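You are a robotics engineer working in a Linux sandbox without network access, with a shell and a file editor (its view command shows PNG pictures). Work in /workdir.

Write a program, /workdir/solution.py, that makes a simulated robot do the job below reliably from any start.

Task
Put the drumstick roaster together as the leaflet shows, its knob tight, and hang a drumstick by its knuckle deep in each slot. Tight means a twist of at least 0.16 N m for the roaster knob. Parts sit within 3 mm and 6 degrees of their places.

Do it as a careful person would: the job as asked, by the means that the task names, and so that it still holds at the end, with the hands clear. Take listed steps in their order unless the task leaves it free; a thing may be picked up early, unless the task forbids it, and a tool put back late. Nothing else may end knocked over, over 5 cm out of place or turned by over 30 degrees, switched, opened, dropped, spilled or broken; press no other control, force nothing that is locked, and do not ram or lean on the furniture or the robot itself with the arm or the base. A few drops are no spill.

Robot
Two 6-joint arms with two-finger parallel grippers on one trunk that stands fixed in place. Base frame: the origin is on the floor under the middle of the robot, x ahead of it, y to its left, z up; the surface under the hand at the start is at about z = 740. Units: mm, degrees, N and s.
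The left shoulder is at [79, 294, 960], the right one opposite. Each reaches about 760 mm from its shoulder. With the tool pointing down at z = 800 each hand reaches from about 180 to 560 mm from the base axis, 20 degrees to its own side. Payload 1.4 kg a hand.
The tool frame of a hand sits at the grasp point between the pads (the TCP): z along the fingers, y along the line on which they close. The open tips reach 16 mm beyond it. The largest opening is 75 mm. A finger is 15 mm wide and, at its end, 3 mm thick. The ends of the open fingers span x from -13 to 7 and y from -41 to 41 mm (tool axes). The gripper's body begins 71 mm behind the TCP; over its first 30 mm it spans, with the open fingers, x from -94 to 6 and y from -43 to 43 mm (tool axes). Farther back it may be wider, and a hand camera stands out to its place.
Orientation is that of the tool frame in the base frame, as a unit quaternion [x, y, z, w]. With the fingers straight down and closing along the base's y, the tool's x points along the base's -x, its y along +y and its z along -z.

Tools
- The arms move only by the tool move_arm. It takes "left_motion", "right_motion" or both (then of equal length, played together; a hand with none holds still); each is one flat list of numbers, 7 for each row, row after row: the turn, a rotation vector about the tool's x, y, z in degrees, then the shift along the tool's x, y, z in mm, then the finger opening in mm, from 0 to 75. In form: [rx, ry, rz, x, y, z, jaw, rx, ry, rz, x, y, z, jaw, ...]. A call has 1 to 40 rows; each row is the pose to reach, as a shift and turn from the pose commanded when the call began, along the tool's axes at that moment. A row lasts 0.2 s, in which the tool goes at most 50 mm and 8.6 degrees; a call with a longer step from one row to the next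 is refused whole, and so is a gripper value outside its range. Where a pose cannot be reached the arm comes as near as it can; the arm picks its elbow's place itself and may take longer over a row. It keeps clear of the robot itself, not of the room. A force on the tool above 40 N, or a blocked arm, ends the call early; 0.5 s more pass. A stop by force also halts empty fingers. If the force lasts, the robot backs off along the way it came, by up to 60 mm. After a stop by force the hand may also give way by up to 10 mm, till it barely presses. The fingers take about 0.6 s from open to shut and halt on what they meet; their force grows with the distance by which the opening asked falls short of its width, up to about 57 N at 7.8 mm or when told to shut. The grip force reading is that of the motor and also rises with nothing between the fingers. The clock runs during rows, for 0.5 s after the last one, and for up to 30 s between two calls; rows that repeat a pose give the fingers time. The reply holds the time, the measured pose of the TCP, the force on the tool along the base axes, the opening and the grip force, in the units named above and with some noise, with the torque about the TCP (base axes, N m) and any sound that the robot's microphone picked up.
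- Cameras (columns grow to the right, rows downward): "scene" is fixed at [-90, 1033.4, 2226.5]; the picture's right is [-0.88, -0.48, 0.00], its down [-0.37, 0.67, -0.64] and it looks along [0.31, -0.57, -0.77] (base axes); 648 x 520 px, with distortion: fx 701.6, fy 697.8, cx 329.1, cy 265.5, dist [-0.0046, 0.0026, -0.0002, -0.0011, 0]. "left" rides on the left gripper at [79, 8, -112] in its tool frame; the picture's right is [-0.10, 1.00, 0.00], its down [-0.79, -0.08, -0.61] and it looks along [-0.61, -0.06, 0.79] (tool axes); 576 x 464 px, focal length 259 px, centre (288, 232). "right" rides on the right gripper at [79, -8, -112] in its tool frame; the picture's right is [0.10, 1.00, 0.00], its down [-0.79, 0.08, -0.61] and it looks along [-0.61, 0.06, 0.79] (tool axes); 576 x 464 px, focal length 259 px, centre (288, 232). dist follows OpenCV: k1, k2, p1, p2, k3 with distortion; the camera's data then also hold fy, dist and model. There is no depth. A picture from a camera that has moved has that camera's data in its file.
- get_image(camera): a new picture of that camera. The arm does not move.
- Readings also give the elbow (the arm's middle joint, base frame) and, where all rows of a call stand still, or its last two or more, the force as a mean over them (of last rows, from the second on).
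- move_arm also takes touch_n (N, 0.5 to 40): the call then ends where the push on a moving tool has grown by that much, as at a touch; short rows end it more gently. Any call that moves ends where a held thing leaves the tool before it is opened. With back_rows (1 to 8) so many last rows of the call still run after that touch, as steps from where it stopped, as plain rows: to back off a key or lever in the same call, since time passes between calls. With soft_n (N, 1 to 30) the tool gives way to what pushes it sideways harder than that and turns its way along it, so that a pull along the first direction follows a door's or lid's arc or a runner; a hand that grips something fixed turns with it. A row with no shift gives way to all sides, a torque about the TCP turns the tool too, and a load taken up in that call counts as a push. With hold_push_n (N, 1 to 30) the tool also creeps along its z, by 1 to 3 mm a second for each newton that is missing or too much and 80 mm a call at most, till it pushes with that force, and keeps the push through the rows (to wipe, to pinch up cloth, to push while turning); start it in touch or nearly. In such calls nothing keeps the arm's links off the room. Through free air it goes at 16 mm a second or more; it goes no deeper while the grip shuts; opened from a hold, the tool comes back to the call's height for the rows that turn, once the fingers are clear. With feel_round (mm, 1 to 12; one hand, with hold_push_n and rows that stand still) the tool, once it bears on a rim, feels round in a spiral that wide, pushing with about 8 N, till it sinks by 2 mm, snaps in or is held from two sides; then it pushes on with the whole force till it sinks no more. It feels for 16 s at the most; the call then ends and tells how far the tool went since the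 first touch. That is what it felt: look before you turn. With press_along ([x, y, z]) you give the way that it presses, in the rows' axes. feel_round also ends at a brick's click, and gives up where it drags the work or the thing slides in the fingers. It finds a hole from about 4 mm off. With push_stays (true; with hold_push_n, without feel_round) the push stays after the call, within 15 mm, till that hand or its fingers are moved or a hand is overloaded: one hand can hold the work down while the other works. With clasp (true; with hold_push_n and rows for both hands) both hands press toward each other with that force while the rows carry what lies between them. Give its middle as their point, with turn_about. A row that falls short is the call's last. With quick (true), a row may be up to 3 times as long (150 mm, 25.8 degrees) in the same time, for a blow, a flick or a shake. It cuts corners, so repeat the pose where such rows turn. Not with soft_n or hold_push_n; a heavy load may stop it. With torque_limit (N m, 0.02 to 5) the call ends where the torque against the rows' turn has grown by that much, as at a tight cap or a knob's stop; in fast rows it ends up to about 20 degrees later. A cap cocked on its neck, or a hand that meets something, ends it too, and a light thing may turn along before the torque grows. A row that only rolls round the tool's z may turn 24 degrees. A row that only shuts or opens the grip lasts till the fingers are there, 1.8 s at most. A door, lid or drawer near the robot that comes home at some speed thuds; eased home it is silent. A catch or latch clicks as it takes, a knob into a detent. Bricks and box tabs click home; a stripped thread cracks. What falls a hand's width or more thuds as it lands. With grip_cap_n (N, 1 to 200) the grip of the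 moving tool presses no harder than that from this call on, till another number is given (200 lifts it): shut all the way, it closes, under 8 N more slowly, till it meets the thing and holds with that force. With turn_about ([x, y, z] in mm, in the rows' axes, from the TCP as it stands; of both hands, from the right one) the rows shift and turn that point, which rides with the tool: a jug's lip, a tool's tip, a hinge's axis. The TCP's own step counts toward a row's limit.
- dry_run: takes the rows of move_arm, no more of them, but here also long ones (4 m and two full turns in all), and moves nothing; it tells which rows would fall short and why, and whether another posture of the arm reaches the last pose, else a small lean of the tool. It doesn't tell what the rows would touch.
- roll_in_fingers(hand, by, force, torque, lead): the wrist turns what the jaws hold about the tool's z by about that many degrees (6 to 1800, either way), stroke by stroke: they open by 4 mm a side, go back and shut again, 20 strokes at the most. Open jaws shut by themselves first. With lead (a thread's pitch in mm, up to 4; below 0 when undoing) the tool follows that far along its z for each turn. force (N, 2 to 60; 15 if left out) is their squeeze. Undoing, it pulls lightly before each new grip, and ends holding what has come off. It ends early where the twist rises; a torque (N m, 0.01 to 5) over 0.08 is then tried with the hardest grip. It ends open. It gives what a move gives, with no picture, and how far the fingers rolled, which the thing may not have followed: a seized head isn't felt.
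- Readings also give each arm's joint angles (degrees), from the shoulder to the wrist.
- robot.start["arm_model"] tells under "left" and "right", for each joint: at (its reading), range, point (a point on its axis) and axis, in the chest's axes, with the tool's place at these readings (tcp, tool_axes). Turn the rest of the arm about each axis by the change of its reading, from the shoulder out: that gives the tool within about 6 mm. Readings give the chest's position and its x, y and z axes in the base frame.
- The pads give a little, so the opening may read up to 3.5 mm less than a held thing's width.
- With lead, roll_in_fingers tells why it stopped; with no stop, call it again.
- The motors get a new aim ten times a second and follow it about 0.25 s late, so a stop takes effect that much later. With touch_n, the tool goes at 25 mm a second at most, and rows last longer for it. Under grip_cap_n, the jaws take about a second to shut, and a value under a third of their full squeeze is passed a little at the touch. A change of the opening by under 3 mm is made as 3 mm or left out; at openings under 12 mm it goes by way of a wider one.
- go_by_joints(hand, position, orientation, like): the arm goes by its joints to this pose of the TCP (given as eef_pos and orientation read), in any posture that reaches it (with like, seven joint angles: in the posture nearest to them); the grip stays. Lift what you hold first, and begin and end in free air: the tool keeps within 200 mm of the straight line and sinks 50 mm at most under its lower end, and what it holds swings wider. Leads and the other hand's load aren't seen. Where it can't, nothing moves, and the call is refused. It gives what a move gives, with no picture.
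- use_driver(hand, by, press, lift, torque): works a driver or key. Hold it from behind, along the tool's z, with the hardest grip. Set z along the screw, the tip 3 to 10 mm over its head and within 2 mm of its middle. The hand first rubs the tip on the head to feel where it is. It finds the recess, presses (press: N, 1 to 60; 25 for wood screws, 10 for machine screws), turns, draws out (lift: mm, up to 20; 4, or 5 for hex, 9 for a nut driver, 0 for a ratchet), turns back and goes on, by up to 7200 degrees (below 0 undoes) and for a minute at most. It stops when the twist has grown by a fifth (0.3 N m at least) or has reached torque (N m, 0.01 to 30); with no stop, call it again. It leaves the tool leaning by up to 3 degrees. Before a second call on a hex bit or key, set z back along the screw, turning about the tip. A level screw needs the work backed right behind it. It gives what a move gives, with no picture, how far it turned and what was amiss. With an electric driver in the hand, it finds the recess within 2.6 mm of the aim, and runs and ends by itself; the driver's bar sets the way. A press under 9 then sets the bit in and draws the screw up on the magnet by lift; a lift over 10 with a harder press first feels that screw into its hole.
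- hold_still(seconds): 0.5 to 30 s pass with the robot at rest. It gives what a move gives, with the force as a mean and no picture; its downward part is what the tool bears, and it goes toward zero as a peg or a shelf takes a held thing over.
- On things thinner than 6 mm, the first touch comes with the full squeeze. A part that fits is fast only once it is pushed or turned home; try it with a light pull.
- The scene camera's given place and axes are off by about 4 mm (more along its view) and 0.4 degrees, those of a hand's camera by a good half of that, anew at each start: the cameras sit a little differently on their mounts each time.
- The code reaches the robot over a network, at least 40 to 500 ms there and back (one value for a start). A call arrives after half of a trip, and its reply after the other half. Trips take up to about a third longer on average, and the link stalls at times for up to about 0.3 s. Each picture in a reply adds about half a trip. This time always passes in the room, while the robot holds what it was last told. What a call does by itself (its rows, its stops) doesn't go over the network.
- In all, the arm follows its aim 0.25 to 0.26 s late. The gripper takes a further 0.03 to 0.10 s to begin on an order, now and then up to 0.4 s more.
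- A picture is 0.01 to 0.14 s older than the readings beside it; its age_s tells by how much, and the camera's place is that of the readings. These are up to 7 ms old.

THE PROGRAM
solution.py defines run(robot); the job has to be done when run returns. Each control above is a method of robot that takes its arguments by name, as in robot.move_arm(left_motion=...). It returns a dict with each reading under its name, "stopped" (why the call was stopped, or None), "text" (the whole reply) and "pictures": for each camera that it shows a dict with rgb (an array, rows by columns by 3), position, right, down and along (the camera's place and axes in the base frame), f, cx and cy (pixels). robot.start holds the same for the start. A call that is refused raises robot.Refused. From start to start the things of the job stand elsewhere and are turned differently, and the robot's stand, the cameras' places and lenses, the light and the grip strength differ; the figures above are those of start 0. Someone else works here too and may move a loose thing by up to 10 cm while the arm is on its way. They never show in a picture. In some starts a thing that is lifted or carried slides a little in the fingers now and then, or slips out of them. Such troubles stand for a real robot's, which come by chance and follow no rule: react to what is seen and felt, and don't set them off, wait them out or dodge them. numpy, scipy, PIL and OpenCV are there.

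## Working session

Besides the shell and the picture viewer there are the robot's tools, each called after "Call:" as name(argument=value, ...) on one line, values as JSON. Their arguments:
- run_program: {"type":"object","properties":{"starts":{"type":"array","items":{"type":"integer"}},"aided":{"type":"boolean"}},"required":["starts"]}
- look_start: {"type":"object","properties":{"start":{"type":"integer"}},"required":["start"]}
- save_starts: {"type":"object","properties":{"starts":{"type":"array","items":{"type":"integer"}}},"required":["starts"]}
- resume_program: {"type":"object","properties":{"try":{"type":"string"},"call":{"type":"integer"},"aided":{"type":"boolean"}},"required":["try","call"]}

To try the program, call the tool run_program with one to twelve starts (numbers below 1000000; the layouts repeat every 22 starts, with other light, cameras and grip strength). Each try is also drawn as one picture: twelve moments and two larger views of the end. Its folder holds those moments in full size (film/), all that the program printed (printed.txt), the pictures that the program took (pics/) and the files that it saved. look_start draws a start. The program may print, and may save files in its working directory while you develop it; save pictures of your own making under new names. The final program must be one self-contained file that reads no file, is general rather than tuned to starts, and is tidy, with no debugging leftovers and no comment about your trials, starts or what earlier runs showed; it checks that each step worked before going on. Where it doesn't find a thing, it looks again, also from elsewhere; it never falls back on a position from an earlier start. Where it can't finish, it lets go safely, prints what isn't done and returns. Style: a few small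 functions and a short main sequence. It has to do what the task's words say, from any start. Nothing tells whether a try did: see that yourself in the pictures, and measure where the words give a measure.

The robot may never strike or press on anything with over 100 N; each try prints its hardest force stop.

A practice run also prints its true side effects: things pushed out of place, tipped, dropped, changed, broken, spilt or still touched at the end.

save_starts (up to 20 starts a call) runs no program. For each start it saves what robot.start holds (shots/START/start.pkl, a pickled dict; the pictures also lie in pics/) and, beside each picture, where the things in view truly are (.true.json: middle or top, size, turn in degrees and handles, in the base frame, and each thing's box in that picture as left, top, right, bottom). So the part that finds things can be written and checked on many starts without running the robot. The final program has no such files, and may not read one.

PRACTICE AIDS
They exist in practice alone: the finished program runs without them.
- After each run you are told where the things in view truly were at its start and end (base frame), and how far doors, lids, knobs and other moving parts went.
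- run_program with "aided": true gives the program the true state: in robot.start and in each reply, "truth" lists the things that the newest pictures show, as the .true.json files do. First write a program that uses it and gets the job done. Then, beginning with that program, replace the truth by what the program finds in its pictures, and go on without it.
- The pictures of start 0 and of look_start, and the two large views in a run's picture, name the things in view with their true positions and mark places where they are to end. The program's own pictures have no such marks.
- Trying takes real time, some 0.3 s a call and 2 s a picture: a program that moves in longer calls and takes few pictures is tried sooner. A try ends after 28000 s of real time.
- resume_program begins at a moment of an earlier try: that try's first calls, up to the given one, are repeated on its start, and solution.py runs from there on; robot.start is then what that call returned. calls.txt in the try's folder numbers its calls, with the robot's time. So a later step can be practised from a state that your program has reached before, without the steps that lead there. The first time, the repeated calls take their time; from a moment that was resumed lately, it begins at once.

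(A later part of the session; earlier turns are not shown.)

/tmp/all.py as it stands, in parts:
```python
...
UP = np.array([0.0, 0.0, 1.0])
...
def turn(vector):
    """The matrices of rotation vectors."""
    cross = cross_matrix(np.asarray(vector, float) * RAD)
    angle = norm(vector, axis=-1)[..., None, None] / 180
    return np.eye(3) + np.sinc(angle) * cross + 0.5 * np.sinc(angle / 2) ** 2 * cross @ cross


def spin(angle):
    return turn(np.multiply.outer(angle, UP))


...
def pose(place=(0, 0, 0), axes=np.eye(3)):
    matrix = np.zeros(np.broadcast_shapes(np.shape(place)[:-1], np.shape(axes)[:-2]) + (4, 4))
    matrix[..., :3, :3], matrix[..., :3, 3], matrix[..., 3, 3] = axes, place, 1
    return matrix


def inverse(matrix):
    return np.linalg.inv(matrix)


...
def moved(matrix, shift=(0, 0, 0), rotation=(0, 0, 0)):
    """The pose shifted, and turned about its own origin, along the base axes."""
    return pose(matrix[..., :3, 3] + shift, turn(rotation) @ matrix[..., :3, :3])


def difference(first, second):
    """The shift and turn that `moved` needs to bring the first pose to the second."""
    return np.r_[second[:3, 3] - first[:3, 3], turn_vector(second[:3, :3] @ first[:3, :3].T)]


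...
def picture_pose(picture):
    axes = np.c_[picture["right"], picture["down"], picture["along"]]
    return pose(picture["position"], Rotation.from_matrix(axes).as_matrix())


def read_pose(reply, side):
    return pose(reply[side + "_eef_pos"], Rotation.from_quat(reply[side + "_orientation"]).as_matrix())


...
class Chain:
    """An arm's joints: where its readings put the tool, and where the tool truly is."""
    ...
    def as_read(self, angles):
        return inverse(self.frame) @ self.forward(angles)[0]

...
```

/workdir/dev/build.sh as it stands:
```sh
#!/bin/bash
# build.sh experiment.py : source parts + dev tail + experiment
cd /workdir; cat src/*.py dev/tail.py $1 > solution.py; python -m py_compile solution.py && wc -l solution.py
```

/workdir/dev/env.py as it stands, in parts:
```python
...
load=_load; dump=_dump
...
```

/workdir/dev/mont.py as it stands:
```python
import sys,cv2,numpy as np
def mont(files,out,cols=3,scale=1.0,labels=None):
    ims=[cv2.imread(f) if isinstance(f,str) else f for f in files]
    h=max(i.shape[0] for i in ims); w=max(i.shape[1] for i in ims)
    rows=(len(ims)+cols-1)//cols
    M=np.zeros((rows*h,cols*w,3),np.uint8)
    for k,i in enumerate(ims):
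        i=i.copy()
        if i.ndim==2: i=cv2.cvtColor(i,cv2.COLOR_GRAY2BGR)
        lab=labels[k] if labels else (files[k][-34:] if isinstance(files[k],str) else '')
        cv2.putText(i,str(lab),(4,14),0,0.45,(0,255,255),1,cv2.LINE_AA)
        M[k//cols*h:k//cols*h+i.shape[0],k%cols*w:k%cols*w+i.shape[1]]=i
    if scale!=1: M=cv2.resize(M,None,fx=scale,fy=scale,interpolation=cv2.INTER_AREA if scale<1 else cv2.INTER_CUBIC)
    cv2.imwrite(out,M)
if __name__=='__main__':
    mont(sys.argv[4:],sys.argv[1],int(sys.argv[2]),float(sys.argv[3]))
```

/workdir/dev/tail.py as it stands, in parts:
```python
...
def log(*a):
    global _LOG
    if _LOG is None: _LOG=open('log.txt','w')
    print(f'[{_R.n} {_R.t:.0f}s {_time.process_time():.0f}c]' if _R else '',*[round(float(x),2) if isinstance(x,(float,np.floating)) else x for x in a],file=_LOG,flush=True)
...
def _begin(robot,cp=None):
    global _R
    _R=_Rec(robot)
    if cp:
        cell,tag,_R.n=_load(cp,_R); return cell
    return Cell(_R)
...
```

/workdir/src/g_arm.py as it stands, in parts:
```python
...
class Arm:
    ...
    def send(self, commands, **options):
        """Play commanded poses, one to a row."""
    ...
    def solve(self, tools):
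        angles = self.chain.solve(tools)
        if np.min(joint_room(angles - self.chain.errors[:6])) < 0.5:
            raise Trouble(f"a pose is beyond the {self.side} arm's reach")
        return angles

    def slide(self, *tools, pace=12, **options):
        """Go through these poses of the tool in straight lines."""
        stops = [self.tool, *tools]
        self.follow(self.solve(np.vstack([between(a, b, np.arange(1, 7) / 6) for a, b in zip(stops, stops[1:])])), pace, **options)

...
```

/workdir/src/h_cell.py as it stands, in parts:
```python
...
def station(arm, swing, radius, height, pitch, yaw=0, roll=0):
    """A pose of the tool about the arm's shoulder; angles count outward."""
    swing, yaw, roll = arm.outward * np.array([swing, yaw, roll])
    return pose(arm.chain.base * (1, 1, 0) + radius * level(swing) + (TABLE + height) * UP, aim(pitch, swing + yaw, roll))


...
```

View /workdir/viz/m1.png

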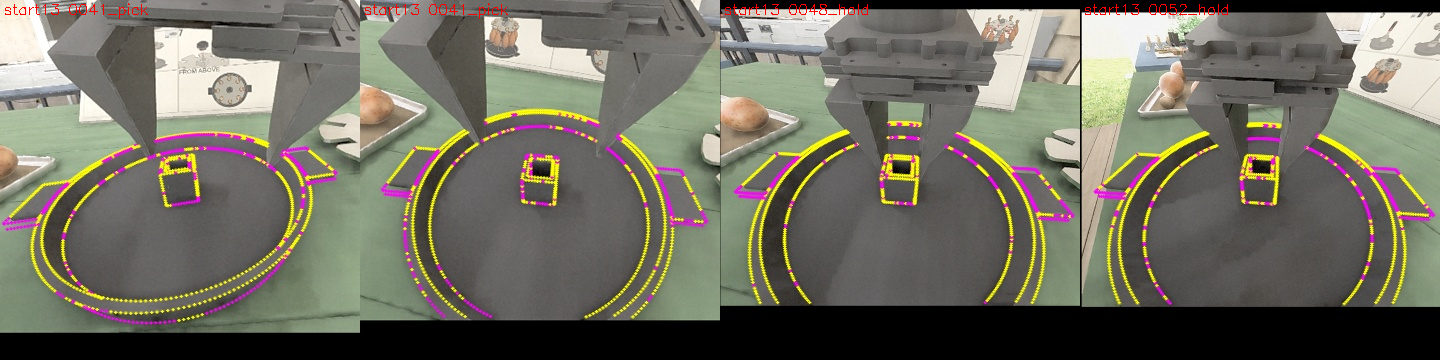

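```bash
cd /workdir; cat >> dev/env.py <<'E'
def records(run):
    f=open(glob.glob(f'/workdir/runs/{run}*/rec.pkl')[0],'rb'); out=[]
    while True:
        try: out.append(pickle.load(f))
        except EOFError: return out
def joint_log(run,side='right'):
    R=records(run); st=R[0][2]; ch=Chain(st,side); cmd=read_pose(st,side); q0=ch.solve(cmd); out=[]
    for n,(name,k,r) in enumerate(R):
        if name=='move_arm' and side+'_motion' in k:
            M=np.array(k[side+'_motion']).reshape(-1,7); P=cmd@pose(M[:,3:6],turn(M[:,:3])); cmd=P[-1]; q=ch.solve(read_pose(r,side))
            out.append((n,ch.solve(P),q0,q,r)); q0=q
    return out
E
cd dev; cat > t16.py <<'E'
from env import *
for n,C,q0,q,r in joint_log('013'):
    if n>24: print(n,len(C),'moved',(q-q0).round(1),'cmd-read',C[-1]-q)
E
python t16.py
```

```text
26 16 moved [ 19.2  -2.7   0.8  23.9  16.5 -47.2] cmd-read [ 0.1  -0.29 -0.2   0.19  0.31 -0.34]
28 10 moved [ -7.   -0.4  -0.6 -28.3  18.2  14.4] cmd-read [-0.33 -0.28 -0.3  -0.47  0.55  0.36]
30 9 moved [ 31.    6.   -6.2  26.8 -17.8  24.6] cmd-read [-0.21  0.66 -1.01  0.61 -0.16  0.09]
32 8 moved [ 10.2   3.7  -2.6 -21.2 -16.5   7.6] cmd-read [ 0.18  0.51 -0.27 -0.36 -0.58  0.33]
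34 14 moved [  2.4  -8.8   9.3 -14.2  22.2 -52.6] cmd-read [-0.02 -0.27 -0.18 -0.26  0.53 -0.64]
36 24 moved [-89.4  -7.2   5.1  22.1  -6.   31.6] cmd-read [-0.18 -0.51 -0.04  0.67 -0.01  0.45]
37 1 moved [-0.1 -0.1  0.2  0.1 -0.   0. ] cmd-read [-0.11 -0.37 -0.2   0.57  0.03  0.41]
38 18 moved [ 50.3  35.7   2.9 -48.1  -0.5  16.9] cmd-read [ 0.09  0.04  0.55 -0.45  0.56 -0.44]
40 7 moved [  4.   17.5 -39.5  38.4  -0.8 -10. ] cmd-read [ 0.19  0.59 -0.52  0.29 -0.32 -0.31]
42 1 moved [-0.  0. -0.  0.  0. -0.] cmd-read [ 0.2   0.57 -0.48  0.26 -0.32 -0.29]
43 6 moved [-0.4  2.9 -0.5 -3.  -0.2 -0.3] cmd-read [-0.12  1.   -0.68 -0.15 -0.15  0.05]
44 12 moved [ 0.2  0.4  0.5 -0.1  0.1  0.4] cmd-read [ 0.01  0.11 -0.72  0.38  0.08 -0.02]
45 8 moved [-0.2  5.5 -3.5 -2.7 -0.1 -0.1] cmd-read [-0.22  0.34  0.08 -0.52  0.53 -0.31]
46 1 moved [-0.1  0.1 -0.2 -0.2  0.   0.6] cmd-read [-0.16  0.24  0.26 -0.36  0.53 -0.94]
47 7 moved [-0.1  0.  -0.6  3.   0.1 -0. ] cmd-read [-0.14 -2.87 -2.7   2.5   0.26 -0.3 ]
49 12 moved [  3.8 -16.3  31.5 -13.6  10.7 -44. ] cmd-read [ 0.27 -3.05 -0.2   3.51 -0.58 -1.19]
50 4 moved [-0.   0.  -0.   0.1 -0.  -0. ] cmd-read [ 0.3  -2.54  0.13  3.35 -1.17 -1.15]
51 12 moved [-0.  -0.3  0.6  0.2 -0.3 -0.9] cmd-read [-0.02 -1.76 -0.93  2.77 -0.53  0.02]
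53 3 moved [-0.2  0.1 -0.  -0.1 -0.1  0. ] cmd-read [-0.14 -0.45  0.2   1.06 -1.07 -0.27]
54 1 moved [ 0.1  0.  -0.   0.5 -0.6  0. ] cmd-read [-0.2  -0.47  0.21  0.59 -0.5  -0.3 ]
55 9 moved [-1.2 -9.  -1.3 10.7  0.1 -1. ] cmd-read [-0.17 -0.68 -0.85  0.69  0.07 -0.36]
56 20 moved [-55.1 -37.2  10.   17.5  -8.2  38.3] cmd-read [-0.1  -0.56  0.24  0.22 -0.47  0.3 ]
```

```bash
cd /workdir; cat > dev/x2.py <<'E'
def run(robot):
    cell=_begin(robot); arm=cell.right; ch=arm.chain
    S=np.array([1,1,-1,1,1,1])
    def cmd(Q): arm.send(ch.as_read(np.array(Q)))
    arm.slide(station(arm,-20,400,290,30)); arm.slide(station(arm,-20,540,270,45))
    q=arm.read.copy(); out=[]
    for k in range(22):
        cmd([q+S*0.1*(k+1)]); out.append((arm.read-q)*S)
    log('ramp\n',np.array(out).T)
    out=[]; c=q+S*2.2
    for k in range(14):
        c=c-S*0.3; cmd(np.linspace(c+S*0.3,c,7)[1:]); out.append((c-arm.read)*S)
    log('slow ramp lag\n',np.array(out).T)
    out=[]
    for a in (0.5,1,1.5,2,2.5,3):
        for sg in (1,-1):
            c=arm.read.copy(); cmd([c]); cmd([c+S*a*sg,c]); out.append((arm.read-c)*S)
    log('kick\n',np.array(out).T)
E
dev/build.sh dev/x2.py
```

```text
1428 solution.py
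```

Call:
run_program(starts=[13,4])

```text
start 13: the program ran to its end; ended at 85 s after 62 calls; force stops 0; side effects: none; picture: runs/014_start13/film.png
truly, at the start (base frame, mm): roaster pan middle [546.0, -181.0, 758.0], turned 95.0 degrees; roaster post middle [465.0, -395.0, 830.0], turned -106.0 degrees; smoke cup middle [388.0, -429.0, 756.0], turned 2.0 degrees; smoke cup lid middle [427.0, -539.0, 750.0], turned 2.0 degrees; spacer tube middle [416.0, -628.0, 775.0], turned -100.0 degrees; slotted wheel middle [606.0, -425.0, 761.0], turned -87.0 degrees; chicken drumstick middle [451.0, 260.0, 762.0], turned 144.0 degrees; chicken drumstick middle [516.0, 244.0, 762.0], turned -33.0 degrees; chicken drumstick middle [581.0, 228.0, 762.0], turned 140.0 degrees; chicken drumstick middle [646.0, 211.0, 762.0], turned -33.0 degrees; chicken drumstick middle [416.0, 122.0, 762.0], turned 145.0 degrees; chicken drumstick middle [481.0, 106.0, 762.0], turned -39.0 degrees; chicken drumstick middle [546.0, 90.0, 762.0], turned 148.0 degrees; chicken drumstick middle [611.0, 74.0, 762.0], turned -37.0 degrees; roaster knob middle [512.0, -649.0, 753.0], turned 142.0 degrees; post holder middle [620.0, -570.0, 759.0], turned -90.0 degrees
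truly, at the end (base frame, mm): roaster pan middle [546.0, -181.0, 758.0], turned 95.0 degrees; roaster post middle [465.0, -395.0, 830.0], turned -106.0 degrees; smoke cup middle [388.0, -429.0, 756.0], turned 2.0 degrees; smoke cup lid middle [427.0, -539.0, 750.0], turned 2.0 degrees; spacer tube middle [416.0, -628.0, 775.0], turned -100.0 degrees; slotted wheel middle [606.0, -425.0, 761.0], turned -87.0 degrees; chicken drumstick middle [451.0, 260.0, 762.0], turned 144.0 degrees; chicken drumstick middle [516.0, 244.0, 762.0], turned -33.0 degrees; chicken drumstick middle [581.0, 228.0, 762.0], turned 140.0 degrees; chicken drumstick middle [646.0, 211.0, 762.0], turned -33.0 degrees; chicken drumstick middle [416.0, 122.0, 762.0], turned 145.0 degrees; chicken drumstick middle [481.0, 106.0, 762.0], turned -39.0 degrees; chicken drumstick middle [546.0, 90.0, 762.0], turned 148.0 degrees; chicken drumstick middle [611.0, 74.0, 762.0], turned -37.0 degrees; roaster knob middle [512.0, -649.0, 753.0], turned 142.0 degrees; leaflet middle [889.0, -154.0, 873.0], turned -97.0 degrees

start 4: the program ran to its end; ended at 78 s after 62 calls; force stops 0; side effects: none; picture: runs/014_start4/film.png
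truly, at the start (base frame, mm): roaster pan middle [499.0, -90.0, 758.0], turned -94.0 degrees; roaster post middle [524.0, -552.0, 830.0], turned 103.0 degrees; smoke cup middle [441.0, -575.0, 756.0], turned -67.0 degrees; smoke cup lid middle [333.0, -214.0, 750.0], turned 98.0 degrees; spacer tube middle [427.0, -297.0, 775.0], turned -76.0 degrees; slotted wheel middle [550.0, -330.0, 761.0], turned -90.0 degrees; chicken drumstick middle [445.0, 319.0, 762.0], turned 168.0 degrees; chicken drumstick middle [511.0, 330.0, 762.0], turned -9.0 degrees; chicken drumstick middle [577.0, 341.0, 762.0], turned 164.0 degrees; chicken drumstick middle [643.0, 352.0, 762.0], turned -10.0 degrees; chicken drumstick middle [468.0, 179.0, 762.0], turned 169.0 degrees; chicken drumstick middle [534.0, 190.0, 762.0], turned -16.0 degrees; chicken drumstick middle [600.0, 201.0, 762.0], turned 171.0 degrees; chicken drumstick middle [667.0, 212.0, 762.0], turned -14.0 degrees; roaster knob middle [424.0, -479.0, 753.0], turned 179.0 degrees; post holder middle [570.0, -470.0, 759.0], turned -90.0 degrees
truly, at the end (base frame, mm): roaster pan middle [499.0, -90.0, 758.0], turned -94.0 degrees; roaster post middle [524.0, -552.0, 830.0], turned 103.0 degrees; smoke cup middle [441.0, -575.0, 756.0], turned -67.0 degrees; smoke cup lid middle [333.0, -214.0, 750.0], turned 98.0 degrees; spacer tube middle [427.0, -297.0, 775.0], turned -76.0 degrees; slotted wheel middle [550.0, -330.0, 761.0], turned -90.0 degrees; chicken drumstick middle [445.0, 319.0, 762.0], turned 168.0 degrees; chicken drumstick middle [511.0, 330.0, 762.0], turned -9.0 degrees; chicken drumstick middle [577.0, 341.0, 762.0], turned 164.0 degrees; chicken drumstick middle [643.0, 352.0, 762.0],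 turned -10.0 degrees; chicken drumstick middle [468.0, 179.0, 762.0], turned 169.0 degrees; chicken drumstick middle [534.0, 190.0, 762.0], turned -16.0 degrees; chicken drumstick middle [600.0, 201.0, 762.0], turned 171.0 degrees; chicken drumstick middle [667.0, 212.0, 762.0], turned -14.0 degrees; roaster knob middle [424.0, -479.0, 753.0], turned 179.0 degrees; leaflet middle [838.0, -149.0, 873.0], turned -97.0 degrees
```

```bash
cd /workdir; cat runs/014*/log.txt
```

```text
[24 32s 1c] ramp
 [[ 0.25  0.22  0.25  0.31  0.3   0.38  0.64  0.8   0.79  0.93  0.95  1.08  1.25  1.22  1.33  1.48  1.46  1.65  1.72  1.81  2.1   2.02]
 [ 0.04  0.09  0.08 -0.06  0.02  0.06  0.    0.13  0.12  0.22  0.77  0.59  0.69  1.06  0.96  1.03  1.08  1.12  1.3   1.57  1.51  1.48]
 [ 0.19  0.27  0.23 -0.04  0.09  0.26  0.21  0.26  0.25  0.35  1.16  0.87  1.03  1.67  1.48  1.6   1.49  1.51  1.54  1.93  1.75  1.71]
 [ 0.15  0.53  0.5   0.21  0.29  0.68  0.5   0.57  0.56  0.54  1.22  0.98  1.15  1.82  1.65  1.79  1.85  1.82  1.91  2.17  1.99  1.98]
 [-0.13  0.08  0.06  0.11  0.59  0.57  0.62  0.52  0.62  0.67  0.79  0.92  0.82  1.32  1.07  1.18  1.24  1.11  1.62  1.57  1.53  1.93]
 [ 0.07  0.03  0.05  0.11  0.19  0.27  0.41  0.55  0.59  0.62  0.84  0.9   1.03  0.98  1.11  1.05  1.32  1.46  1.49  1.58  1.71  2.04]]
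[38 59s 1c] slow ramp lag
 [[-0.08 -0.16 -0.17 -0.09 -0.1  -0.12 -0.17 -0.18 -0.23 -0.23 -0.19 -0.14 -0.19 -0.23]
 [ 0.36 -0.04 -0.35 -0.51 -0.58 -1.01 -0.98 -1.19 -1.16 -1.13 -1.17 -1.03 -0.88 -0.93]
 [ 0.03 -0.53 -0.34 -0.38  0.43 -0.1  -0.13 -0.46 -0.7  -0.71 -0.7  -0.5  -0.06 -0.18]
 [-0.15 -0.48 -0.08 -0.06  0.31 -0.25  0.32 -0.09 -0.36 -0.47 -0.42 -0.43  0.32  0.16]
 [ 0.22 -0.26  0.05 -0.28 -0.49 -0.27 -0.36 -0.14 -0.26 -0.01 -0.06 -0.38 -0.31 -0.23]
 [-0.14 -0.15 -0.29 -0.2  -0.19 -0.25 -0.28 -0.32 -0.28 -0.29 -0.24 -0.17 -0.14 -0.35]]
[62 84s 1c] kick
 [[ 0.12  0.01  0.11 -0.21  0.14 -0.39  0.24 -0.39  0.42 -0.47  0.15  0.28]
 [ 0.17  0.18 -0.1   0.01  0.67 -0.23  0.91 -0.14  0.75 -0.73  0.52 -0.92]
 [ 0.37  0.31 -0.1  -0.33  1.52 -0.37 -0.22 -0.53  0.06 -0.57 -0.26 -1.29]
 [ 0.43  0.13  0.08 -0.29  0.93 -0.09 -0.41 -0.52  0.29  0.07 -0.37 -0.57]
 [ 0.19 -0.01  0.38 -0.11  0.17 -0.17  0.24 -0.22 -0.17 -0.    0.55 -0.49]
 [ 0.1   0.01 -0.09 -0.38  0.09 -0.34  0.03 -0.61  0.3  -0.74  0.17 -0.08]]
[24 29s 1c] ramp
 [[ 0.01  0.11  0.15  0.21  0.28  0.37  0.65  0.64  0.78  0.85  0.9   1.11  1.3   1.29  1.35  1.39  1.6   1.75  1.74  1.82  2.05  2.11]
 [-0.09 -0.13 -0.04 -0.01 -0.18 -0.06 -0.04  0.2   0.22  0.26  0.23  0.28  0.81  0.9   0.96  0.93  0.92  0.91  1.82  1.81  1.82  1.72]
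 [-0.1  -0.24 -0.14  0.02 -0.33 -0.05  0.01  0.33  0.33  0.41  0.34  0.48  1.04  1.02  1.2   1.14  1.1   1.08  2.2   2.15  2.23  2.04]
 [-0.12 -0.22  0.01  0.14 -0.16  0.12  0.14  0.68  0.67  0.74  0.65  0.74  1.37  1.31  1.43  1.33  1.31  1.29  2.01  1.97  2.02  1.96]
 [-0.02  0.05  0.06  0.02  0.48  0.48  0.42  0.65  0.56  0.98  0.96  1.    1.09  1.29  1.24  1.57  1.46  1.5   1.78  1.72  1.7   2.18]
 [-0.    0.01  0.33  0.36  0.36  0.33  0.47  0.72  0.82  0.95  0.96  0.94  1.1   1.29  1.33  1.38  1.43  1.48  1.71  1.77  1.88  1.89]]
[38 55s 1c] slow ramp lag
 [[ 0.07 -0.14 -0.08 -0.19 -0.15 -0.12 -0.11 -0.24 -0.1  -0.14 -0.23 -0.09 -0.04 -0.11]
 [ 0.17 -0.18 -0.45 -0.79 -0.85 -0.91 -0.98 -1.24 -1.42 -1.04 -1.14 -1.08 -1.37 -1.16]
 [-0.13 -0.54 -0.72 -0.48 -0.23 -0.1  -0.28 -0.67 -1.08 -0.53 -0.59 -0.52 -0.86 -0.78]
 [ 0.03 -0.27 -0.47 -0.26  0.12  0.09 -0.13 -0.42 -0.85 -0.59 -0.31 -0.39 -0.73 -0.61]
 [-0.12 -0.3  -0.18  0.03 -0.25 -0.09 -0.27 -0.01 -0.34 -0.36 -0.14 -0.42 -0.3  -0.29]
 [-0.01 -0.05 -0.18 -0.1  -0.01 -0.18 -0.09 -0.35 -0.08  0.03 -0.3  -0.13 -0.29 -0.17]]
[62 78s 1c] kick
 [[ 0.03  0.11  0.14 -0.15  0.22 -0.24  0.2  -0.49  0.04 -0.2   0.39 -0.14]
 [ 0.04 -0.09  0.34  0.04  0.79  0.03  1.18 -0.38  0.98 -0.54  1.41 -0.59]
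 [ 0.6  -0.26  0.72  0.1   0.89  0.48  0.4  -0.51  0.4  -0.33  1.22 -0.54]
 [ 0.55 -0.12  0.47  0.12  0.41  0.36  0.41 -0.5   0.52 -0.11  0.39 -0.14]
 [ 0.08 -0.39  0.16 -0.31  0.34 -0.14  0.19  0.32  0.33 -0.4   0.1  -0.34]
 [ 0.06 -0.06  0.09 -0.28  0.27 -0.05  0.39 -0.38  0.16 -0.15  0.48 -0.31]]
```

```bash
cd /workdir/dev; cat > t16.py <<'E'
from env import *
R=records('014_start4'); ch=Chain(R[0][2],'right')
print({k:v for k,v in R[5][2].items() if k.startswith('right')}); print(R[5][2]['text'][:900])
for n in range(3,16):
    r=R[n][2]; j=np.array(r['right_joint angles']); q=ch.solve(read_pose(r,'right')); print(j,q,r['right_eef_pos'],r['left_eef_pos'],r['left_joint angles'][:3])
E
python t16.py
```

```text
{'right_eef_pos': [569.0, -111.5, 1018.3], 'right_orientation': [-0.161, 0.905, 0.067, 0.389], 'right_wrist_force': [-3.2, -1.8, -1.7], 'right_torque': [0.02, -0.04, 0.0], 'right_grip_width': 75.0, 'right_gripper_force': 0.0, 'right_joint angles': [20.4, 28.9, 0.0, 69.2, 35.4, 90.4, 0.0], 'right_elbow': [197.8, -247.9, 1191.0], "right joints allow a turn about the tool's z of": [120.0, -120.0]}
time: 12.7
left_eef_pos: [287.0, 564.6, 959.5]
left_orientation: [-0.002, 1.0, 0.009, -0.001]
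left_wrist_force: [-0.5, 0.0, 0.1]
left_torque: [-0.01, -0.02, -0.01]
left_grip_width: 75.0
left_gripper_force: 0.1
left_joint angles: [-44.0, 23.2, 0.0, 81.2, 75.0, 90.7, -43.8]
left_elbow: [148.7, 386.1, 1203.1]
right_eef_pos: [569.0, -111.5, 1018.3]
right_orientation: [-0.161, 0.905, 0.067, 0.389]
right_wrist_force: [-3.2, -1.8, -1.7]
right_torque: [0.02, -0.04, 0.0]
right_grip_width: 75.0
right_gripper_force: 0.0
right_joint angles: [20.4, 28.9, 0.0, 69.2, 35.4, 90.4, 0.0]
right_elbow: [197.8, -247.9, 1191.0]
right joints allow a turn about the tool's z of: [120.0, -120.0]
chest position: [0.0, 0.1, 960.1]
chest axes: [[1.0, 0.0, 0.0], [0.0, 1.0, 0.0], [0.0, 0.0, 1.0]]
[20.3 28.9  0.  69.2 35.3 90.4 -0.2] [ 20.29  28.89 -20.8   35.22  -0.5   -0.25] [570.1, -113.1, 1019.3] [287.0, 564.6, 959.5] [-44.0, 23.2, 0.0]
[20.4 28.9  0.  69.2 35.3 90.5 -0.2] [ 20.39  28.85 -20.67  35.12  -0.43  -0.24] [569.6, -112.0, 1019.0] [287.0, 564.6, 959.5] [-44.0, 23.2, 0.0]
[20.4 28.9  0.  69.2 35.4 90.4  0. ] [ 20.43  28.94 -20.77  35.35  -0.41   0.08] [569.0, -111.5, 1018.3] [287.0, 564.6, 959.5] [-44.0, 23.2, 0.0]
[20.5 28.9  0.  69.2 35.4 90.4  0. ] [ 20.48  28.97 -20.92  35.48  -0.45   0.11] [568.9, -111.1, 1018.8] [287.0, 564.6, 959.5] [-44.0, 23.2, 0.0]
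[20.6 28.9  0.  69.2 35.4 90.   0.1] [ 20.55  28.81 -20.57  35.18   0.01   0.12] [568.0, -109.3, 1018.6] [287.0, 564.6, 959.5] [-44.0, 23.2, 0.0]
[20.7 28.9  0.  69.1 35.4 90.   0.1] [ 20.65  28.92 -20.85  35.46   0.     0.08] [567.7, -108.5, 1018.8] [287.0, 564.6, 959.5] [-44.0, 23.2, 0.0]
[20.9 28.9  0.  69.1 35.4 90.1  0.3] [ 20.93  28.95 -20.91  35.48  -0.05   0.22] [566.9, -106.0, 1018.9] [287.0, 564.6, 959.5] [-44.0, 23.2, 0.0]
[20.9 29.2  0.  68.7 36.1 89.9  0.5] [ 20.92  29.18 -21.23  36.02   0.18   0.48] [566.0, -105.5, 1017.6] [287.0, 564.6, 959.5] [-44.0, 23.2, 0.0]
[21.1 29.3  0.  68.6 36.1 89.9  0.6] [ 21.06  29.2  -21.24  36.01   0.08   0.57] [565.7, -104.5, 1017.5] [287.0, 564.6, 959.5] [-44.0, 23.2, 0.0]
[21.1 29.3  0.  68.6 36.1 89.4  0.7] [ 21.13  29.24 -21.31  36.08   0.51   0.7 ] [565.0, -102.6, 1017.5] [287.0, 564.6, 959.5] [-44.0, 23.2, 0.0]
[21.2 29.3  0.  68.6 36.1 89.5  0.7] [ 21.18  29.21 -21.24  35.99   0.48   0.72] [564.9, -102.2, 1017.5] [287.0, 564.6, 959.5] [-44.0, 23.2, 0.0]
[21.4 29.3  0.  68.6 36.1 89.5  0.8] [ 21.39  29.26 -21.39  36.08   0.52   0.7 ] [564.3, -100.2, 1017.8] [287.0, 564.6, 959.5] [-44.0, 23.2, 0.0]
[21.6 29.8  0.  68.1 36.7 89.5  0.9] [ 21.58  29.79 -21.95  36.71   0.61   0.85] [563.5, -98.1, 1015.3] [287.0, 564.6, 959.5] [-44.0, 23.2, 0.0]
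```

```bash
cd /workdir/dev; cat > t16.py <<'E'
from env import *
def J(r,side): j=np.array(r[side+'_joint angles']); return np.array([j[0],j[1],j[3]-90,j[4],90-j[5],j[6]])
for side in ('left','right'):
  R=records('013'); ch=Chain(R[0][2],side); D=[];E=[]
  for n,(name,k,r) in enumerate(R):
    if side+'_motion' in k:
        q=J(r,side); T=read_pose(r,side); D.append(np.r_[ch.solve(T)-q,difference(ch.as_read(q),T)]); last=T
    if name=='get_image' and k['camera']==side:
        E.append(difference(last,picture_pose(r['pictures'][side])@inverse(ch.mount))); p=r
  print(np.mean(D,0),'\n',np.std(D,0)); print('pic',np.mean(E,0),np.std(E,0))
print(p.keys(),{k:v for k,v in p['pictures'][side].items() if k!='rgb'})
E
python t16.py
```

```text
[ -8.27  -0.     0.01  -0.03   2.03  -2.71   0.13 -74.34   0.07   5.1   -0.02  -3.61] 
 [ 66.46   0.06   0.06   0.05  19.91  39.67   0.18 360.58   0.3   16.03   0.08  83.3 ]
pic [-0.51 -0.2   0.11 -0.02  0.08  0.05] [0.31 0.56 0.15 0.07 0.08 0.06]
[ 0.    0.01 -0.01 -0.02  0.01 -0.    0.11  0.08 -0.02  0.01 -0.02  0.01] 
 [0.04 0.06 0.1  0.09 0.06 0.05 0.2  0.22 0.25 0.05 0.07 0.04]
pic [-0.25 -0.08  0.14 -0.01  0.02 -0.02] [0.27 0.35 0.21 0.05 0.04 0.04]
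dict_keys(['stopped', 'text', 'taken', 'pictures']) {'position': array([ 407.7, -267.9,  863.5]), 'right': array([-0.87,  0.49, -0.01]), 'down': array([0.3 , 0.56, 0.77]), 'along': array([ 0.38,  0.67, -0.64]), 'f': 259.4, 'cx': 288.0, 'cy': 232.0, 'age_s': 0.027}
```

```bash
cd /workdir; cat > dev/x2.py <<'E'
def run(robot):
    cell=_begin(robot); arm=cell.right; ch=arm.chain; rng=np.random.default_rng(0)
    F=np.array([0.2,0.9,0.7,0.42,0.32,0.27])
    def cmd(Q): arm.send(ch.as_read(np.array(Q)))
    def sh(path,sizes,S): cmd(np.array(path)+np.outer(sizes*(-1.0)**np.arange(len(sizes)),F*S))
    def err(q): 
        T=ch.as_read(q); d=difference(T,ch.as_read(arm.read))[:3]; return spin(-q[0])@d
    arm.slide(station(arm,-20,400,290,30))
    for st in ((-20,540,270,45),(0,330,260,10)):
        arm.slide(station(arm,*st)); q=arm.read.copy()
        for name,sizes,S in (('A',np.r_[np.geomspace(4.5,1,20),0,0],(1,1,-1,1,1,1)),('B',np.r_[np.geomspace(4.5,1,10),0,0],(1,1,-1,1,1,1)),('C',np.r_[np.geomspace(4.5,1,20),0,0],(1,1,1,1,1,1)),('D',np.r_[np.geomspace(3,1,12),0,0],(1,1,-1,1,1,1))):
            E=[]
            for k in range(5):
                t=q+rng.normal(size=6)*0.7; sh([t]*len(sizes),sizes,S); E.append(np.r_[err(t),arm.read-t])
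            log(st[1],name,'mean',np.mean(E,0),'sd',np.std(E,0,ddof=1))
        for amp in (1.5,2.2,3):
            E=[]
            for k in range(4):
                t=q+rng.normal(size=6)*0.5; sizes=np.r_[np.geomspace(4.5,1,14),0]; sh([t]*15,sizes,(1,1,-1,1,1,1)); e0=err(t); T=ch.as_read(t); n=9+k
                path=ch.solve(np.array([moved(T,-UP*1.2*i) for i in range(1,n+1)]+[moved(T,-UP*1.2*n)])); sh(path,np.r_[np.full(n,amp),0],(1,1,-1,1,1,1)); E.append(err(path[-1])-e0)
            log(st[1],'descent',amp,np.array(E).ravel())
E
dev/build.sh dev/x2.py
```

```text
1431 solution.py
```

Call:
run_program(starts=[13,0])

```text
start 13: the program crashed; ended at 53 s after 13 calls; force stops 0; side effects: none; picture: runs/015_start13/film.png
truly, at the start (base frame, mm): roaster pan middle [546.0, -181.0, 758.0], turned 95.0 degrees; roaster post middle [465.0, -395.0, 830.0], turned -106.0 degrees; smoke cup middle [388.0, -429.0, 756.0], turned 2.0 degrees; smoke cup lid middle [427.0, -539.0, 750.0], turned 2.0 degrees; spacer tube middle [416.0, -628.0, 775.0], turned -100.0 degrees; slotted wheel middle [606.0, -425.0, 761.0], turned -87.0 degrees; chicken drumstick middle [451.0, 260.0, 762.0], turned 144.0 degrees; chicken drumstick middle [516.0, 244.0, 762.0], turned -33.0 degrees; chicken drumstick middle [581.0, 228.0, 762.0], turned 140.0 degrees; chicken drumstick middle [646.0, 211.0, 762.0], turned -33.0 degrees; chicken drumstick middle [416.0, 122.0, 762.0], turned 145.0 degrees; chicken drumstick middle [481.0, 106.0, 762.0], turned -39.0 degrees; chicken drumstick middle [546.0, 90.0, 762.0], turned 148.0 degrees; chicken drumstick middle [611.0, 74.0, 762.0], turned -37.0 degrees; roaster knob middle [512.0, -649.0, 753.0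], turned 142.0 degrees; post holder middle [620.0, -570.0, 759.0], turned -90.0 degrees
truly, at the end (base frame, mm): roaster pan middle [546.0, -181.0, 758.0], turned 95.0 degrees; roaster post middle [465.0, -395.0, 830.0], turned -106.0 degrees; smoke cup middle [388.0, -429.0, 756.0], turned 2.0 degrees; smoke cup lid middle [427.0, -539.0, 750.0], turned 2.0 degrees; spacer tube middle [416.0, -628.0, 775.0], turned -100.0 degrees; slotted wheel middle [606.0, -425.0, 761.0], turned -87.0 degrees; chicken drumstick middle [451.0, 260.0, 762.0], turned 144.0 degrees; chicken drumstick middle [516.0, 244.0, 762.0], turned -33.0 degrees; chicken drumstick middle [581.0, 228.0, 762.0], turned 140.0 degrees; chicken drumstick middle [646.0, 211.0, 762.0], turned -33.0 degrees; chicken drumstick middle [416.0, 122.0, 762.0], turned 145.0 degrees; chicken drumstick middle [481.0, 106.0, 762.0], turned -39.0 degrees; chicken drumstick middle [546.0, 90.0, 762.0], turned 148.0 degrees; chicken drumstick middle [611.0, 74.0, 762.0], turned -37.0 degrees; roaster knob middle [512.0, -649.0, 753.0], turned 142.0 degrees; leaflet middle [889.0, -154.0, 873.0], turned -97.0 degrees
Traceback (most recent call last):
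  File "solution.py", line 1424, in run
    t=q+rng.normal(size=6)*0.7; sh([t]*len(sizes),sizes,S); E.append(np.r_[err(t),arm.read-t])
                                ~~^^^^^^^^^^^^^^^^^^^^^^^^
  File "solution.py", line 1415, in sh
    def sh(path,sizes,S): cmd(np.array(path)+np.outer(sizes*(-1.0)**np.arange(len(sizes)),F*S))
                          ~~~^^^^^^^^^^^^^^^^^^^^^^^^^^^^^^^^^^^^^^^^^^^^^^^^^^^^^^^^^^^^^^^^^^
  File "solution.py", line 1414, in cmd
    def cmd(Q): arm.send(ch.as_read(np.array(Q)))
                ~~~~~~~~^^^^^^^^^^^^^^^^^^^^^^^^^
  File "solution.py", line 799, in send
    reply = self.robot.move_arm(**{self.side + "_motion": rows.round(4).ravel().tolist()}, **options)
  File "solution.py", line 1375, in call
    r=getattr(s.r,name)(**k); s.n+=1; s.last=r; s.t=r.get('time',s.t); s.truth=r.get('truth') or s.truth
Refused: row 1 steps farther than a row can; nothing moved

start 0: the program crashed; ended at 50 s after 13 calls; force stops 0; side effects: none; picture: runs/015_start0/film.png
truly, at the start (base frame, mm): roaster pan middle [536.0, 16.0, 758.0], turned -94.0 degrees; roaster post middle [503.0, -395.0, 830.0], turned 95.0 degrees; smoke cup middle [365.0, 111.0, 756.0], turned 54.0 degrees; smoke cup lid middle [415.0, -439.0, 750.0], turned 142.0 degrees; spacer tube middle [362.0, -116.0, 775.0], turned -149.0 degrees; slotted wheel middle [550.0, -230.0, 761.0], turned -90.0 degrees; chicken drumstick middle [443.0, 401.0, 762.0], turned 163.0 degrees; chicken drumstick middle [509.0, 407.0, 762.0], turned -14.0 degrees; chicken drumstick middle [576.0, 413.0, 762.0], turned 159.0 degrees; chicken drumstick middle [643.0, 418.0, 762.0], turned -14.0 degrees; chicken drumstick middle [455.0, 259.0, 762.0], turned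 164.0 degrees; chicken drumstick middle [522.0, 265.0, 762.0], turned -20.0 degrees; chicken drumstick middle [589.0, 271.0, 762.0], turned 167.0 degrees; chicken drumstick middle [655.0, 277.0, 762.0], turned -18.0 degrees; roaster knob middle [421.0, -210.0, 753.0], turned -64.0 degrees; sheet pan middle [549.0, 339.0, 746.0], turned -85.0 degrees
truly, at the end (base frame, mm): roaster pan middle [536.0, 16.0, 758.0], turned -94.0 degrees; roaster post middle [503.0, -395.0, 830.0], turned 95.0 degrees; smoke cup middle [365.0, 111.0, 756.0], turned 54.0 degrees; smoke cup lid middle [415.0, -439.0, 750.0], turned 142.0 degrees; spacer tube middle [362.0, -116.0, 775.0], turned -149.0 degrees; slotted wheel middle [550.0, -230.0, 761.0], turned -90.0 degrees; chicken drumstick middle [443.0, 401.0, 762.0], turned 163.0 degrees; chicken drumstick middle [509.0, 407.0, 762.0], turned -14.0 degrees; chicken drumstick middle [576.0, 413.0, 762.0], turned 159.0 degrees; chicken drumstick middle [643.0, 418.0, 762.0], turned -14.0 degrees; chicken drumstick middle [455.0, 259.0, 762.0], turned 164.0 degrees; chicken drumstick middle [522.0, 265.0, 762.0], turned -20.0 degrees; chicken drumstick middle [589.0, 271.0, 762.0], turned 167.0 degrees; chicken drumstick middle [655.0, 277.0, 762.0], turned -18.0 degrees; roaster knob middle [421.0, -210.0, 753.0], turned -64.0 degrees; wheel rest middle [550.0, -230.0, 746.0], turned -90.0 degrees
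Traceback (most recent call last):
  File "solution.py", line 1424, in run
    t=q+rng.normal(size=6)*0.7; sh([t]*len(sizes),sizes,S); E.append(np.r_[err(t),arm.read-t])
                                ~~^^^^^^^^^^^^^^^^^^^^^^^^
  File "solution.py", line 1415, in sh
    def sh(path,sizes,S): cmd(np.array(path)+np.outer(sizes*(-1.0)**np.arange(len(sizes)),F*S))
                          ~~~^^^^^^^^^^^^^^^^^^^^^^^^^^^^^^^^^^^^^^^^^^^^^^^^^^^^^^^^^^^^^^^^^^
  File "solution.py", line 1414, in cmd
    def cmd(Q): arm.send(ch.as_read(np.array(Q)))
                ~~~~~~~~^^^^^^^^^^^^^^^^^^^^^^^^^
  File "solution.py", line 799, in send
    reply = self.robot.move_arm(**{self.side + "_motion": rows.round(4).ravel().tolist()}, **options)
  File "solution.py", line 1375, in call
    r=getattr(s.r,name)(**k); s.n+=1; s.last=r; s.t=r.get('time',s.t); s.truth=r.get('truth') or s.truth
Refused: row 1 steps farther than a row can; nothing moved
```

```bash
cd /workdir; cat runs/015*/log.txt
```

```text
[7 35s 1c] 540 A mean [-0.24 -0.41 -1.68 -0.01  0.08  0.16 -0.05 -0.11 -0.05] sd [0.41 0.35 0.63 0.05 0.15 0.32 0.23 0.11 0.11]
[12 50s 1c] 540 B mean [-0.32 -0.34 -2.83  0.02  0.05  0.46 -0.3  -0.17 -0.02] sd [0.34 0.43 1.06 0.06 0.21 0.19 0.15 0.17 0.07]
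[7 37s 1c] 540 A mean [-0.27  0.24 -2.66  0.07  0.09  0.33 -0.18 -0.16 -0.01] sd [0.38 0.53 2.46 0.08 0.17 0.32 0.22 0.14 0.04]
[12 53s 1c] 540 B mean [-0.77  0.95 -2.61  0.12  0.08  0.28 -0.01 -0.09  0.03] sd [1.3  0.4  1.2  0.04 0.31 0.63 0.38 0.16 0.05]
```

```bash
cd /workdir; sed -i "s/('C',np.r_\[np.geomspace(4.5,1,20),0,0\],(1,1,1,1,1,1))/('C',np.r_[np.geomspace(2.2,0.8,16),0,0],(1,1,1,1,1,1))/; s/    def cmd(Q): arm.send(ch.as_read(np.array(Q)))/    def cmd(Q): arm.send(ch.as_read(np.array(Q)),quick=True)/" dev/x2.py; dev/build.sh dev/x2.py
```

```text
1431 solution.py
```

Call:
run_program(starts=[13,0])

```text
start 13: the program ran to its end; ended at 342 s after 91 calls; force stops 0; side effects: none; picture: runs/016_start13/film.png
truly, at the start (base frame, mm): roaster pan middle [546.0, -181.0, 758.0], turned 95.0 degrees; roaster post middle [465.0, -395.0, 830.0], turned -106.0 degrees; smoke cup middle [388.0, -429.0, 756.0], turned 2.0 degrees; smoke cup lid middle [427.0, -539.0, 750.0], turned 2.0 degrees; spacer tube middle [416.0, -628.0, 775.0], turned -100.0 degrees; slotted wheel middle [606.0, -425.0, 761.0], turned -87.0 degrees; chicken drumstick middle [451.0, 260.0, 762.0], turned 144.0 degrees; chicken drumstick middle [516.0, 244.0, 762.0], turned -33.0 degrees; chicken drumstick middle [581.0, 228.0, 762.0], turned 140.0 degrees; chicken drumstick middle [646.0, 211.0, 762.0], turned -33.0 degrees; chicken drumstick middle [416.0, 122.0, 762.0], turned 145.0 degrees; chicken drumstick middle [481.0, 106.0, 762.0], turned -39.0 degrees; chicken drumstick middle [546.0, 90.0, 762.0], turned 148.0 degrees; chicken drumstick middle [611.0, 74.0, 762.0], turned -37.0 degrees; roaster knob middle [512.0, -649.0, 753.0],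 turned 142.0 degrees; post holder middle [620.0, -570.0, 759.0], turned -90.0 degrees
truly, at the end (base frame, mm): roaster pan middle [546.0, -181.0, 758.0], turned 95.0 degrees; roaster post middle [465.0, -395.0, 830.0], turned -106.0 degrees; smoke cup middle [388.0, -429.0, 756.0], turned 2.0 degrees; smoke cup lid middle [427.0, -539.0, 750.0], turned 2.0 degrees; spacer tube middle [416.0, -628.0, 775.0], turned -100.0 degrees; slotted wheel middle [606.0, -425.0, 761.0], turned -87.0 degrees; chicken drumstick middle [451.0, 260.0, 762.0], turned 144.0 degrees; chicken drumstick middle [516.0, 244.0, 762.0], turned -33.0 degrees; chicken drumstick middle [581.0, 228.0, 762.0], turned 140.0 degrees; chicken drumstick middle [646.0, 211.0, 762.0], turned -33.0 degrees; chicken drumstick middle [416.0, 122.0, 762.0], turned 145.0 degrees; chicken drumstick middle [481.0, 106.0, 762.0], turned -39.0 degrees; chicken drumstick middle [546.0, 90.0, 762.0], turned 148.0 degrees; chicken drumstick middle [611.0, 74.0, 762.0], turned -37.0 degrees; roaster knob middle [512.0, -649.0, 753.0], turned 142.0 degrees; post holder middle [620.0, -570.0, 759.0], turned -90.0 degrees

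start 0: the program ran to its end; ended at 328 s after 91 calls; force stops 0; side effects: none; picture: runs/016_start0/film.png
truly, at the start (base frame, mm): roaster pan middle [536.0, 16.0, 758.0], turned -94.0 degrees; roaster post middle [503.0, -395.0, 830.0], turned 95.0 degrees; smoke cup middle [365.0, 111.0, 756.0], turned 54.0 degrees; smoke cup lid middle [415.0, -439.0, 750.0], turned 142.0 degrees; spacer tube middle [362.0, -116.0, 775.0], turned -149.0 degrees; slotted wheel middle [550.0, -230.0, 761.0], turned -90.0 degrees; chicken drumstick middle [443.0, 401.0, 762.0], turned 163.0 degrees; chicken drumstick middle [509.0, 407.0, 762.0], turned -14.0 degrees; chicken drumstick middle [576.0, 413.0, 762.0], turned 159.0 degrees; chicken drumstick middle [643.0, 418.0, 762.0], turned -14.0 degrees; chicken drumstick middle [455.0, 259.0, 762.0], turned 164.0 degrees; chicken drumstick middle [522.0, 265.0, 762.0], turned -20.0 degrees; chicken drumstick middle [589.0, 271.0, 762.0], turned 167.0 degrees; chicken drumstick middle [655.0, 277.0, 762.0], turned -18.0 degrees; roaster knob middle [421.0, -210.0, 753.0], turned -64.0 degrees; sheet pan middle [549.0, 339.0, 746.0], turned -85.0 degrees
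truly, at the end (base frame, mm): roaster pan middle [536.0, 16.0, 758.0], turned -94.0 degrees; roaster post middle [503.0, -395.0, 830.0], turned 95.0 degrees; smoke cup middle [365.0, 111.0, 756.0], turned 54.0 degrees; smoke cup lid middle [415.0, -439.0, 750.0], turned 142.0 degrees; spacer tube middle [362.0, -116.0, 775.0], turned -149.0 degrees; slotted wheel middle [550.0, -230.0, 761.0], turned -90.0 degrees; chicken drumstick middle [443.0, 401.0, 762.0], turned 163.0 degrees; chicken drumstick middle [509.0, 407.0, 762.0], turned -14.0 degrees; chicken drumstick middle [576.0, 413.0, 762.0], turned 159.0 degrees; chicken drumstick middle [643.0, 418.0, 762.0], turned -14.0 degrees; chicken drumstick middle [455.0, 259.0, 762.0], turned 164.0 degrees; chicken drumstick middle [522.0, 265.0, 762.0], turned -20.0 degrees; chicken drumstick middle [589.0, 271.0, 762.0], turned 167.0 degrees; chicken drumstick middle [655.0, 277.0, 762.0], turned -18.0 degrees; roaster knob middle [421.0, -210.0, 753.0], turned -64.0 degrees; wheel rest middle [550.0, -230.0, 746.0], turned -90.0 degrees
```

```bash
cd /workdir; cat runs/016*/log.txt
```

```text
[7 35s 1c] 540 A mean [ 0.04 -0.43 -1.64 -0.03  0.1   0.14 -0.1  -0.04 -0.09] sd [0.82 0.67 0.46 0.07 0.19 0.3  0.22 0.07 0.13]
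[12 50s 1c] 540 B mean [-0.65 -0.29 -3.77  0.02  0.18  0.34 -0.07 -0.16  0.01] sd [0.74 0.66 1.03 0.09 0.22 0.31 0.29 0.15 0.12]
[17 71s 1c] 540 C mean [ 0.5   0.57 -0.84  0.1   0.14 -0.03 -0.08 -0.14 -0.02] sd [0.51 0.68 0.9  0.09 0.09 0.25 0.24 0.17 0.07]
[22 88s 1c] 540 D mean [-0.43 -0.   -2.5   0.02  0.12  0.21 -0.02 -0.06 -0.08] sd [0.7  0.53 0.98 0.1  0.19 0.25 0.2  0.2  0.15]
[30 114s 1c] 540 descent 1.5 [ 0.69 -0.15  2.4  -1.01  0.46  1.3   0.21  1.73 -0.6  -0.54 -0.66 -0.5 ]
[38 140s 1c] 540 descent 2.2 [ 1.09  1.52 -1.9  -1.07 -1.21  4.5   0.27  0.44 -0.4  -0.72 -1.12 -1.7 ]
[46 166s 1c] 540 descent 3 [ 1.22  0.39 -4.   -1.31 -1.54  3.9  -0.47  1.34 -5.   -2.95 -0.54  3.3 ]
[52 197s 1c] 330 A mean [-0.33  0.25 -1.26  0.06  0.1   0.17 -0.05 -0.03 -0.01] sd [0.68 0.22 0.37 0.07 0.12 0.12 0.16 0.12 0.13]
[57 212s 1c] 330 B mean [-0.49  0.15 -1.23  0.09 -0.06  0.35 -0.21 -0.11 -0.03] sd [0.57 0.42 0.4  0.08 0.16 0.2  0.13 0.08 0.15]
[62 233s 1c] 330 C mean [ 0.12 -0.03 -0.29  0.07  0.04  0.02 -0.04 -0.13 -0.08] sd [0.56 0.76 0.76 0.12 0.06 0.2  0.12 0.1  0.17]
[67 250s 1c] 330 D mean [-0.39  0.04 -1.    0.05 -0.01  0.24 -0.12 -0.07 -0.05] sd [0.55 0.5  0.62 0.05 0.06 0.21 0.19 0.11 0.14]
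[75 276s 1c] 330 descent 1.5 [-0.2   0.4   1.2   0.2  -0.1   1.2   1.5   0.69  1.6   0.3   0.6   2.7 ]
[83 302s 1c] 330 descent 2.2 [ 0.3  -0.   -1.   -0.5   0.11  1.4   1.42  1.18 -1.   -3.01 -0.57  2.6 ]
[91 328s 1c] 330 descent 3 [-0.31  1.   -0.8  -2.7  -1.4   3.    2.11  1.19 -0.1  -1.6  -0.5   1.1 ]
[7 37s 1c] 540 A mean [-0.27  0.24 -2.66  0.07  0.09  0.33 -0.18 -0.16 -0.01] sd [0.38 0.53 2.46 0.08 0.17 0.32 0.22 0.14 0.04]
[12 53s 1c] 540 B mean [-0.77  0.95 -2.61  0.12  0.08  0.28 -0.01 -0.09  0.03] sd [1.3  0.4  1.2  0.04 0.31 0.63 0.38 0.16 0.05]
[17 75s 1c] 540 C mean [ 0.31  0.82 -2.42  0.1   0.09  0.39 -0.42 -0.06  0.03] sd [1.8  0.99 1.79 0.14 0.46 0.73 0.28 0.19 0.09]
[22 92s 1c] 540 D mean [-1.16  0.49 -1.45  0.09 -0.11  0.36 -0.01 -0.11 -0.01] sd [0.72 0.47 1.82 0.05 0.21 0.61 0.43 0.07 0.08]
[30 120s 1c] 540 descent 1.5 [ 2.21  0.78  4.4  -0.57  0.2   1.7   0.11  1.45  3.3   1.52 -0.2   1.8 ]
[38 147s 1c] 540 descent 2.2 [-0.72  1.54 -5.7   0.23  0.34  1.   -0.62  2.68 -2.3   1.57 -1.84  3.9 ]
[46 174s 1c] 540 descent 3 [-0.22  1.69 -0.2  -2.4  -0.72  1.3   1.86  2.2  -1.5  -4.27 -1.24  4.7 ]
[52 205s 1c] 330 A mean [-0.93  0.05 -0.82  0.05 -0.05  0.25 -0.01 -0.07 -0.07] sd [0.34 0.63 0.8  0.1  0.1  0.29 0.22 0.02 0.17]
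[57 221s 1c] 330 B mean [ 0.07  0.19 -0.95  0.04  0.19 -0.02  0.04 -0.03  0.05] sd [0.48 0.21 0.57 0.08 0.12 0.25 0.29 0.13 0.14]
[62 242s 1c] 330 C mean [ 0.47 -0.61 -0.75 -0.03  0.01  0.16 -0.25 -0.15 -0.02] sd [1.08 0.79 0.5  0.12 0.11 0.18 0.22 0.06 0.22]
[67 260s 1c] 330 D mean [ 0.18 -0.27 -1.34 -0.05  0.07  0.22 -0.23  0.03 -0.12] sd [1.43 0.64 0.54 0.07 0.21 0.35 0.07 0.08 0.09]
[75 287s 1c] 330 descent 1.5 [ 1.21  0.79  3.   -1.3   0.39  1.5  -1.1   0.51  1.2  -0.1   0.8   0.6 ]
[83 315s 1c] 330 descent 2.2 [ 1.3  -0.   -1.   -0.81 -0.59  1.8   0.51  0.79 -2.7  -0.71 -0.89  2.8 ]
[91 342s 1c] 330 descent 3 [ 2.89  1.04 -0.8   1.6  -1.4   3.1   2.6   0.48 -2.7  -3.1  -0.29  2.  ]
```

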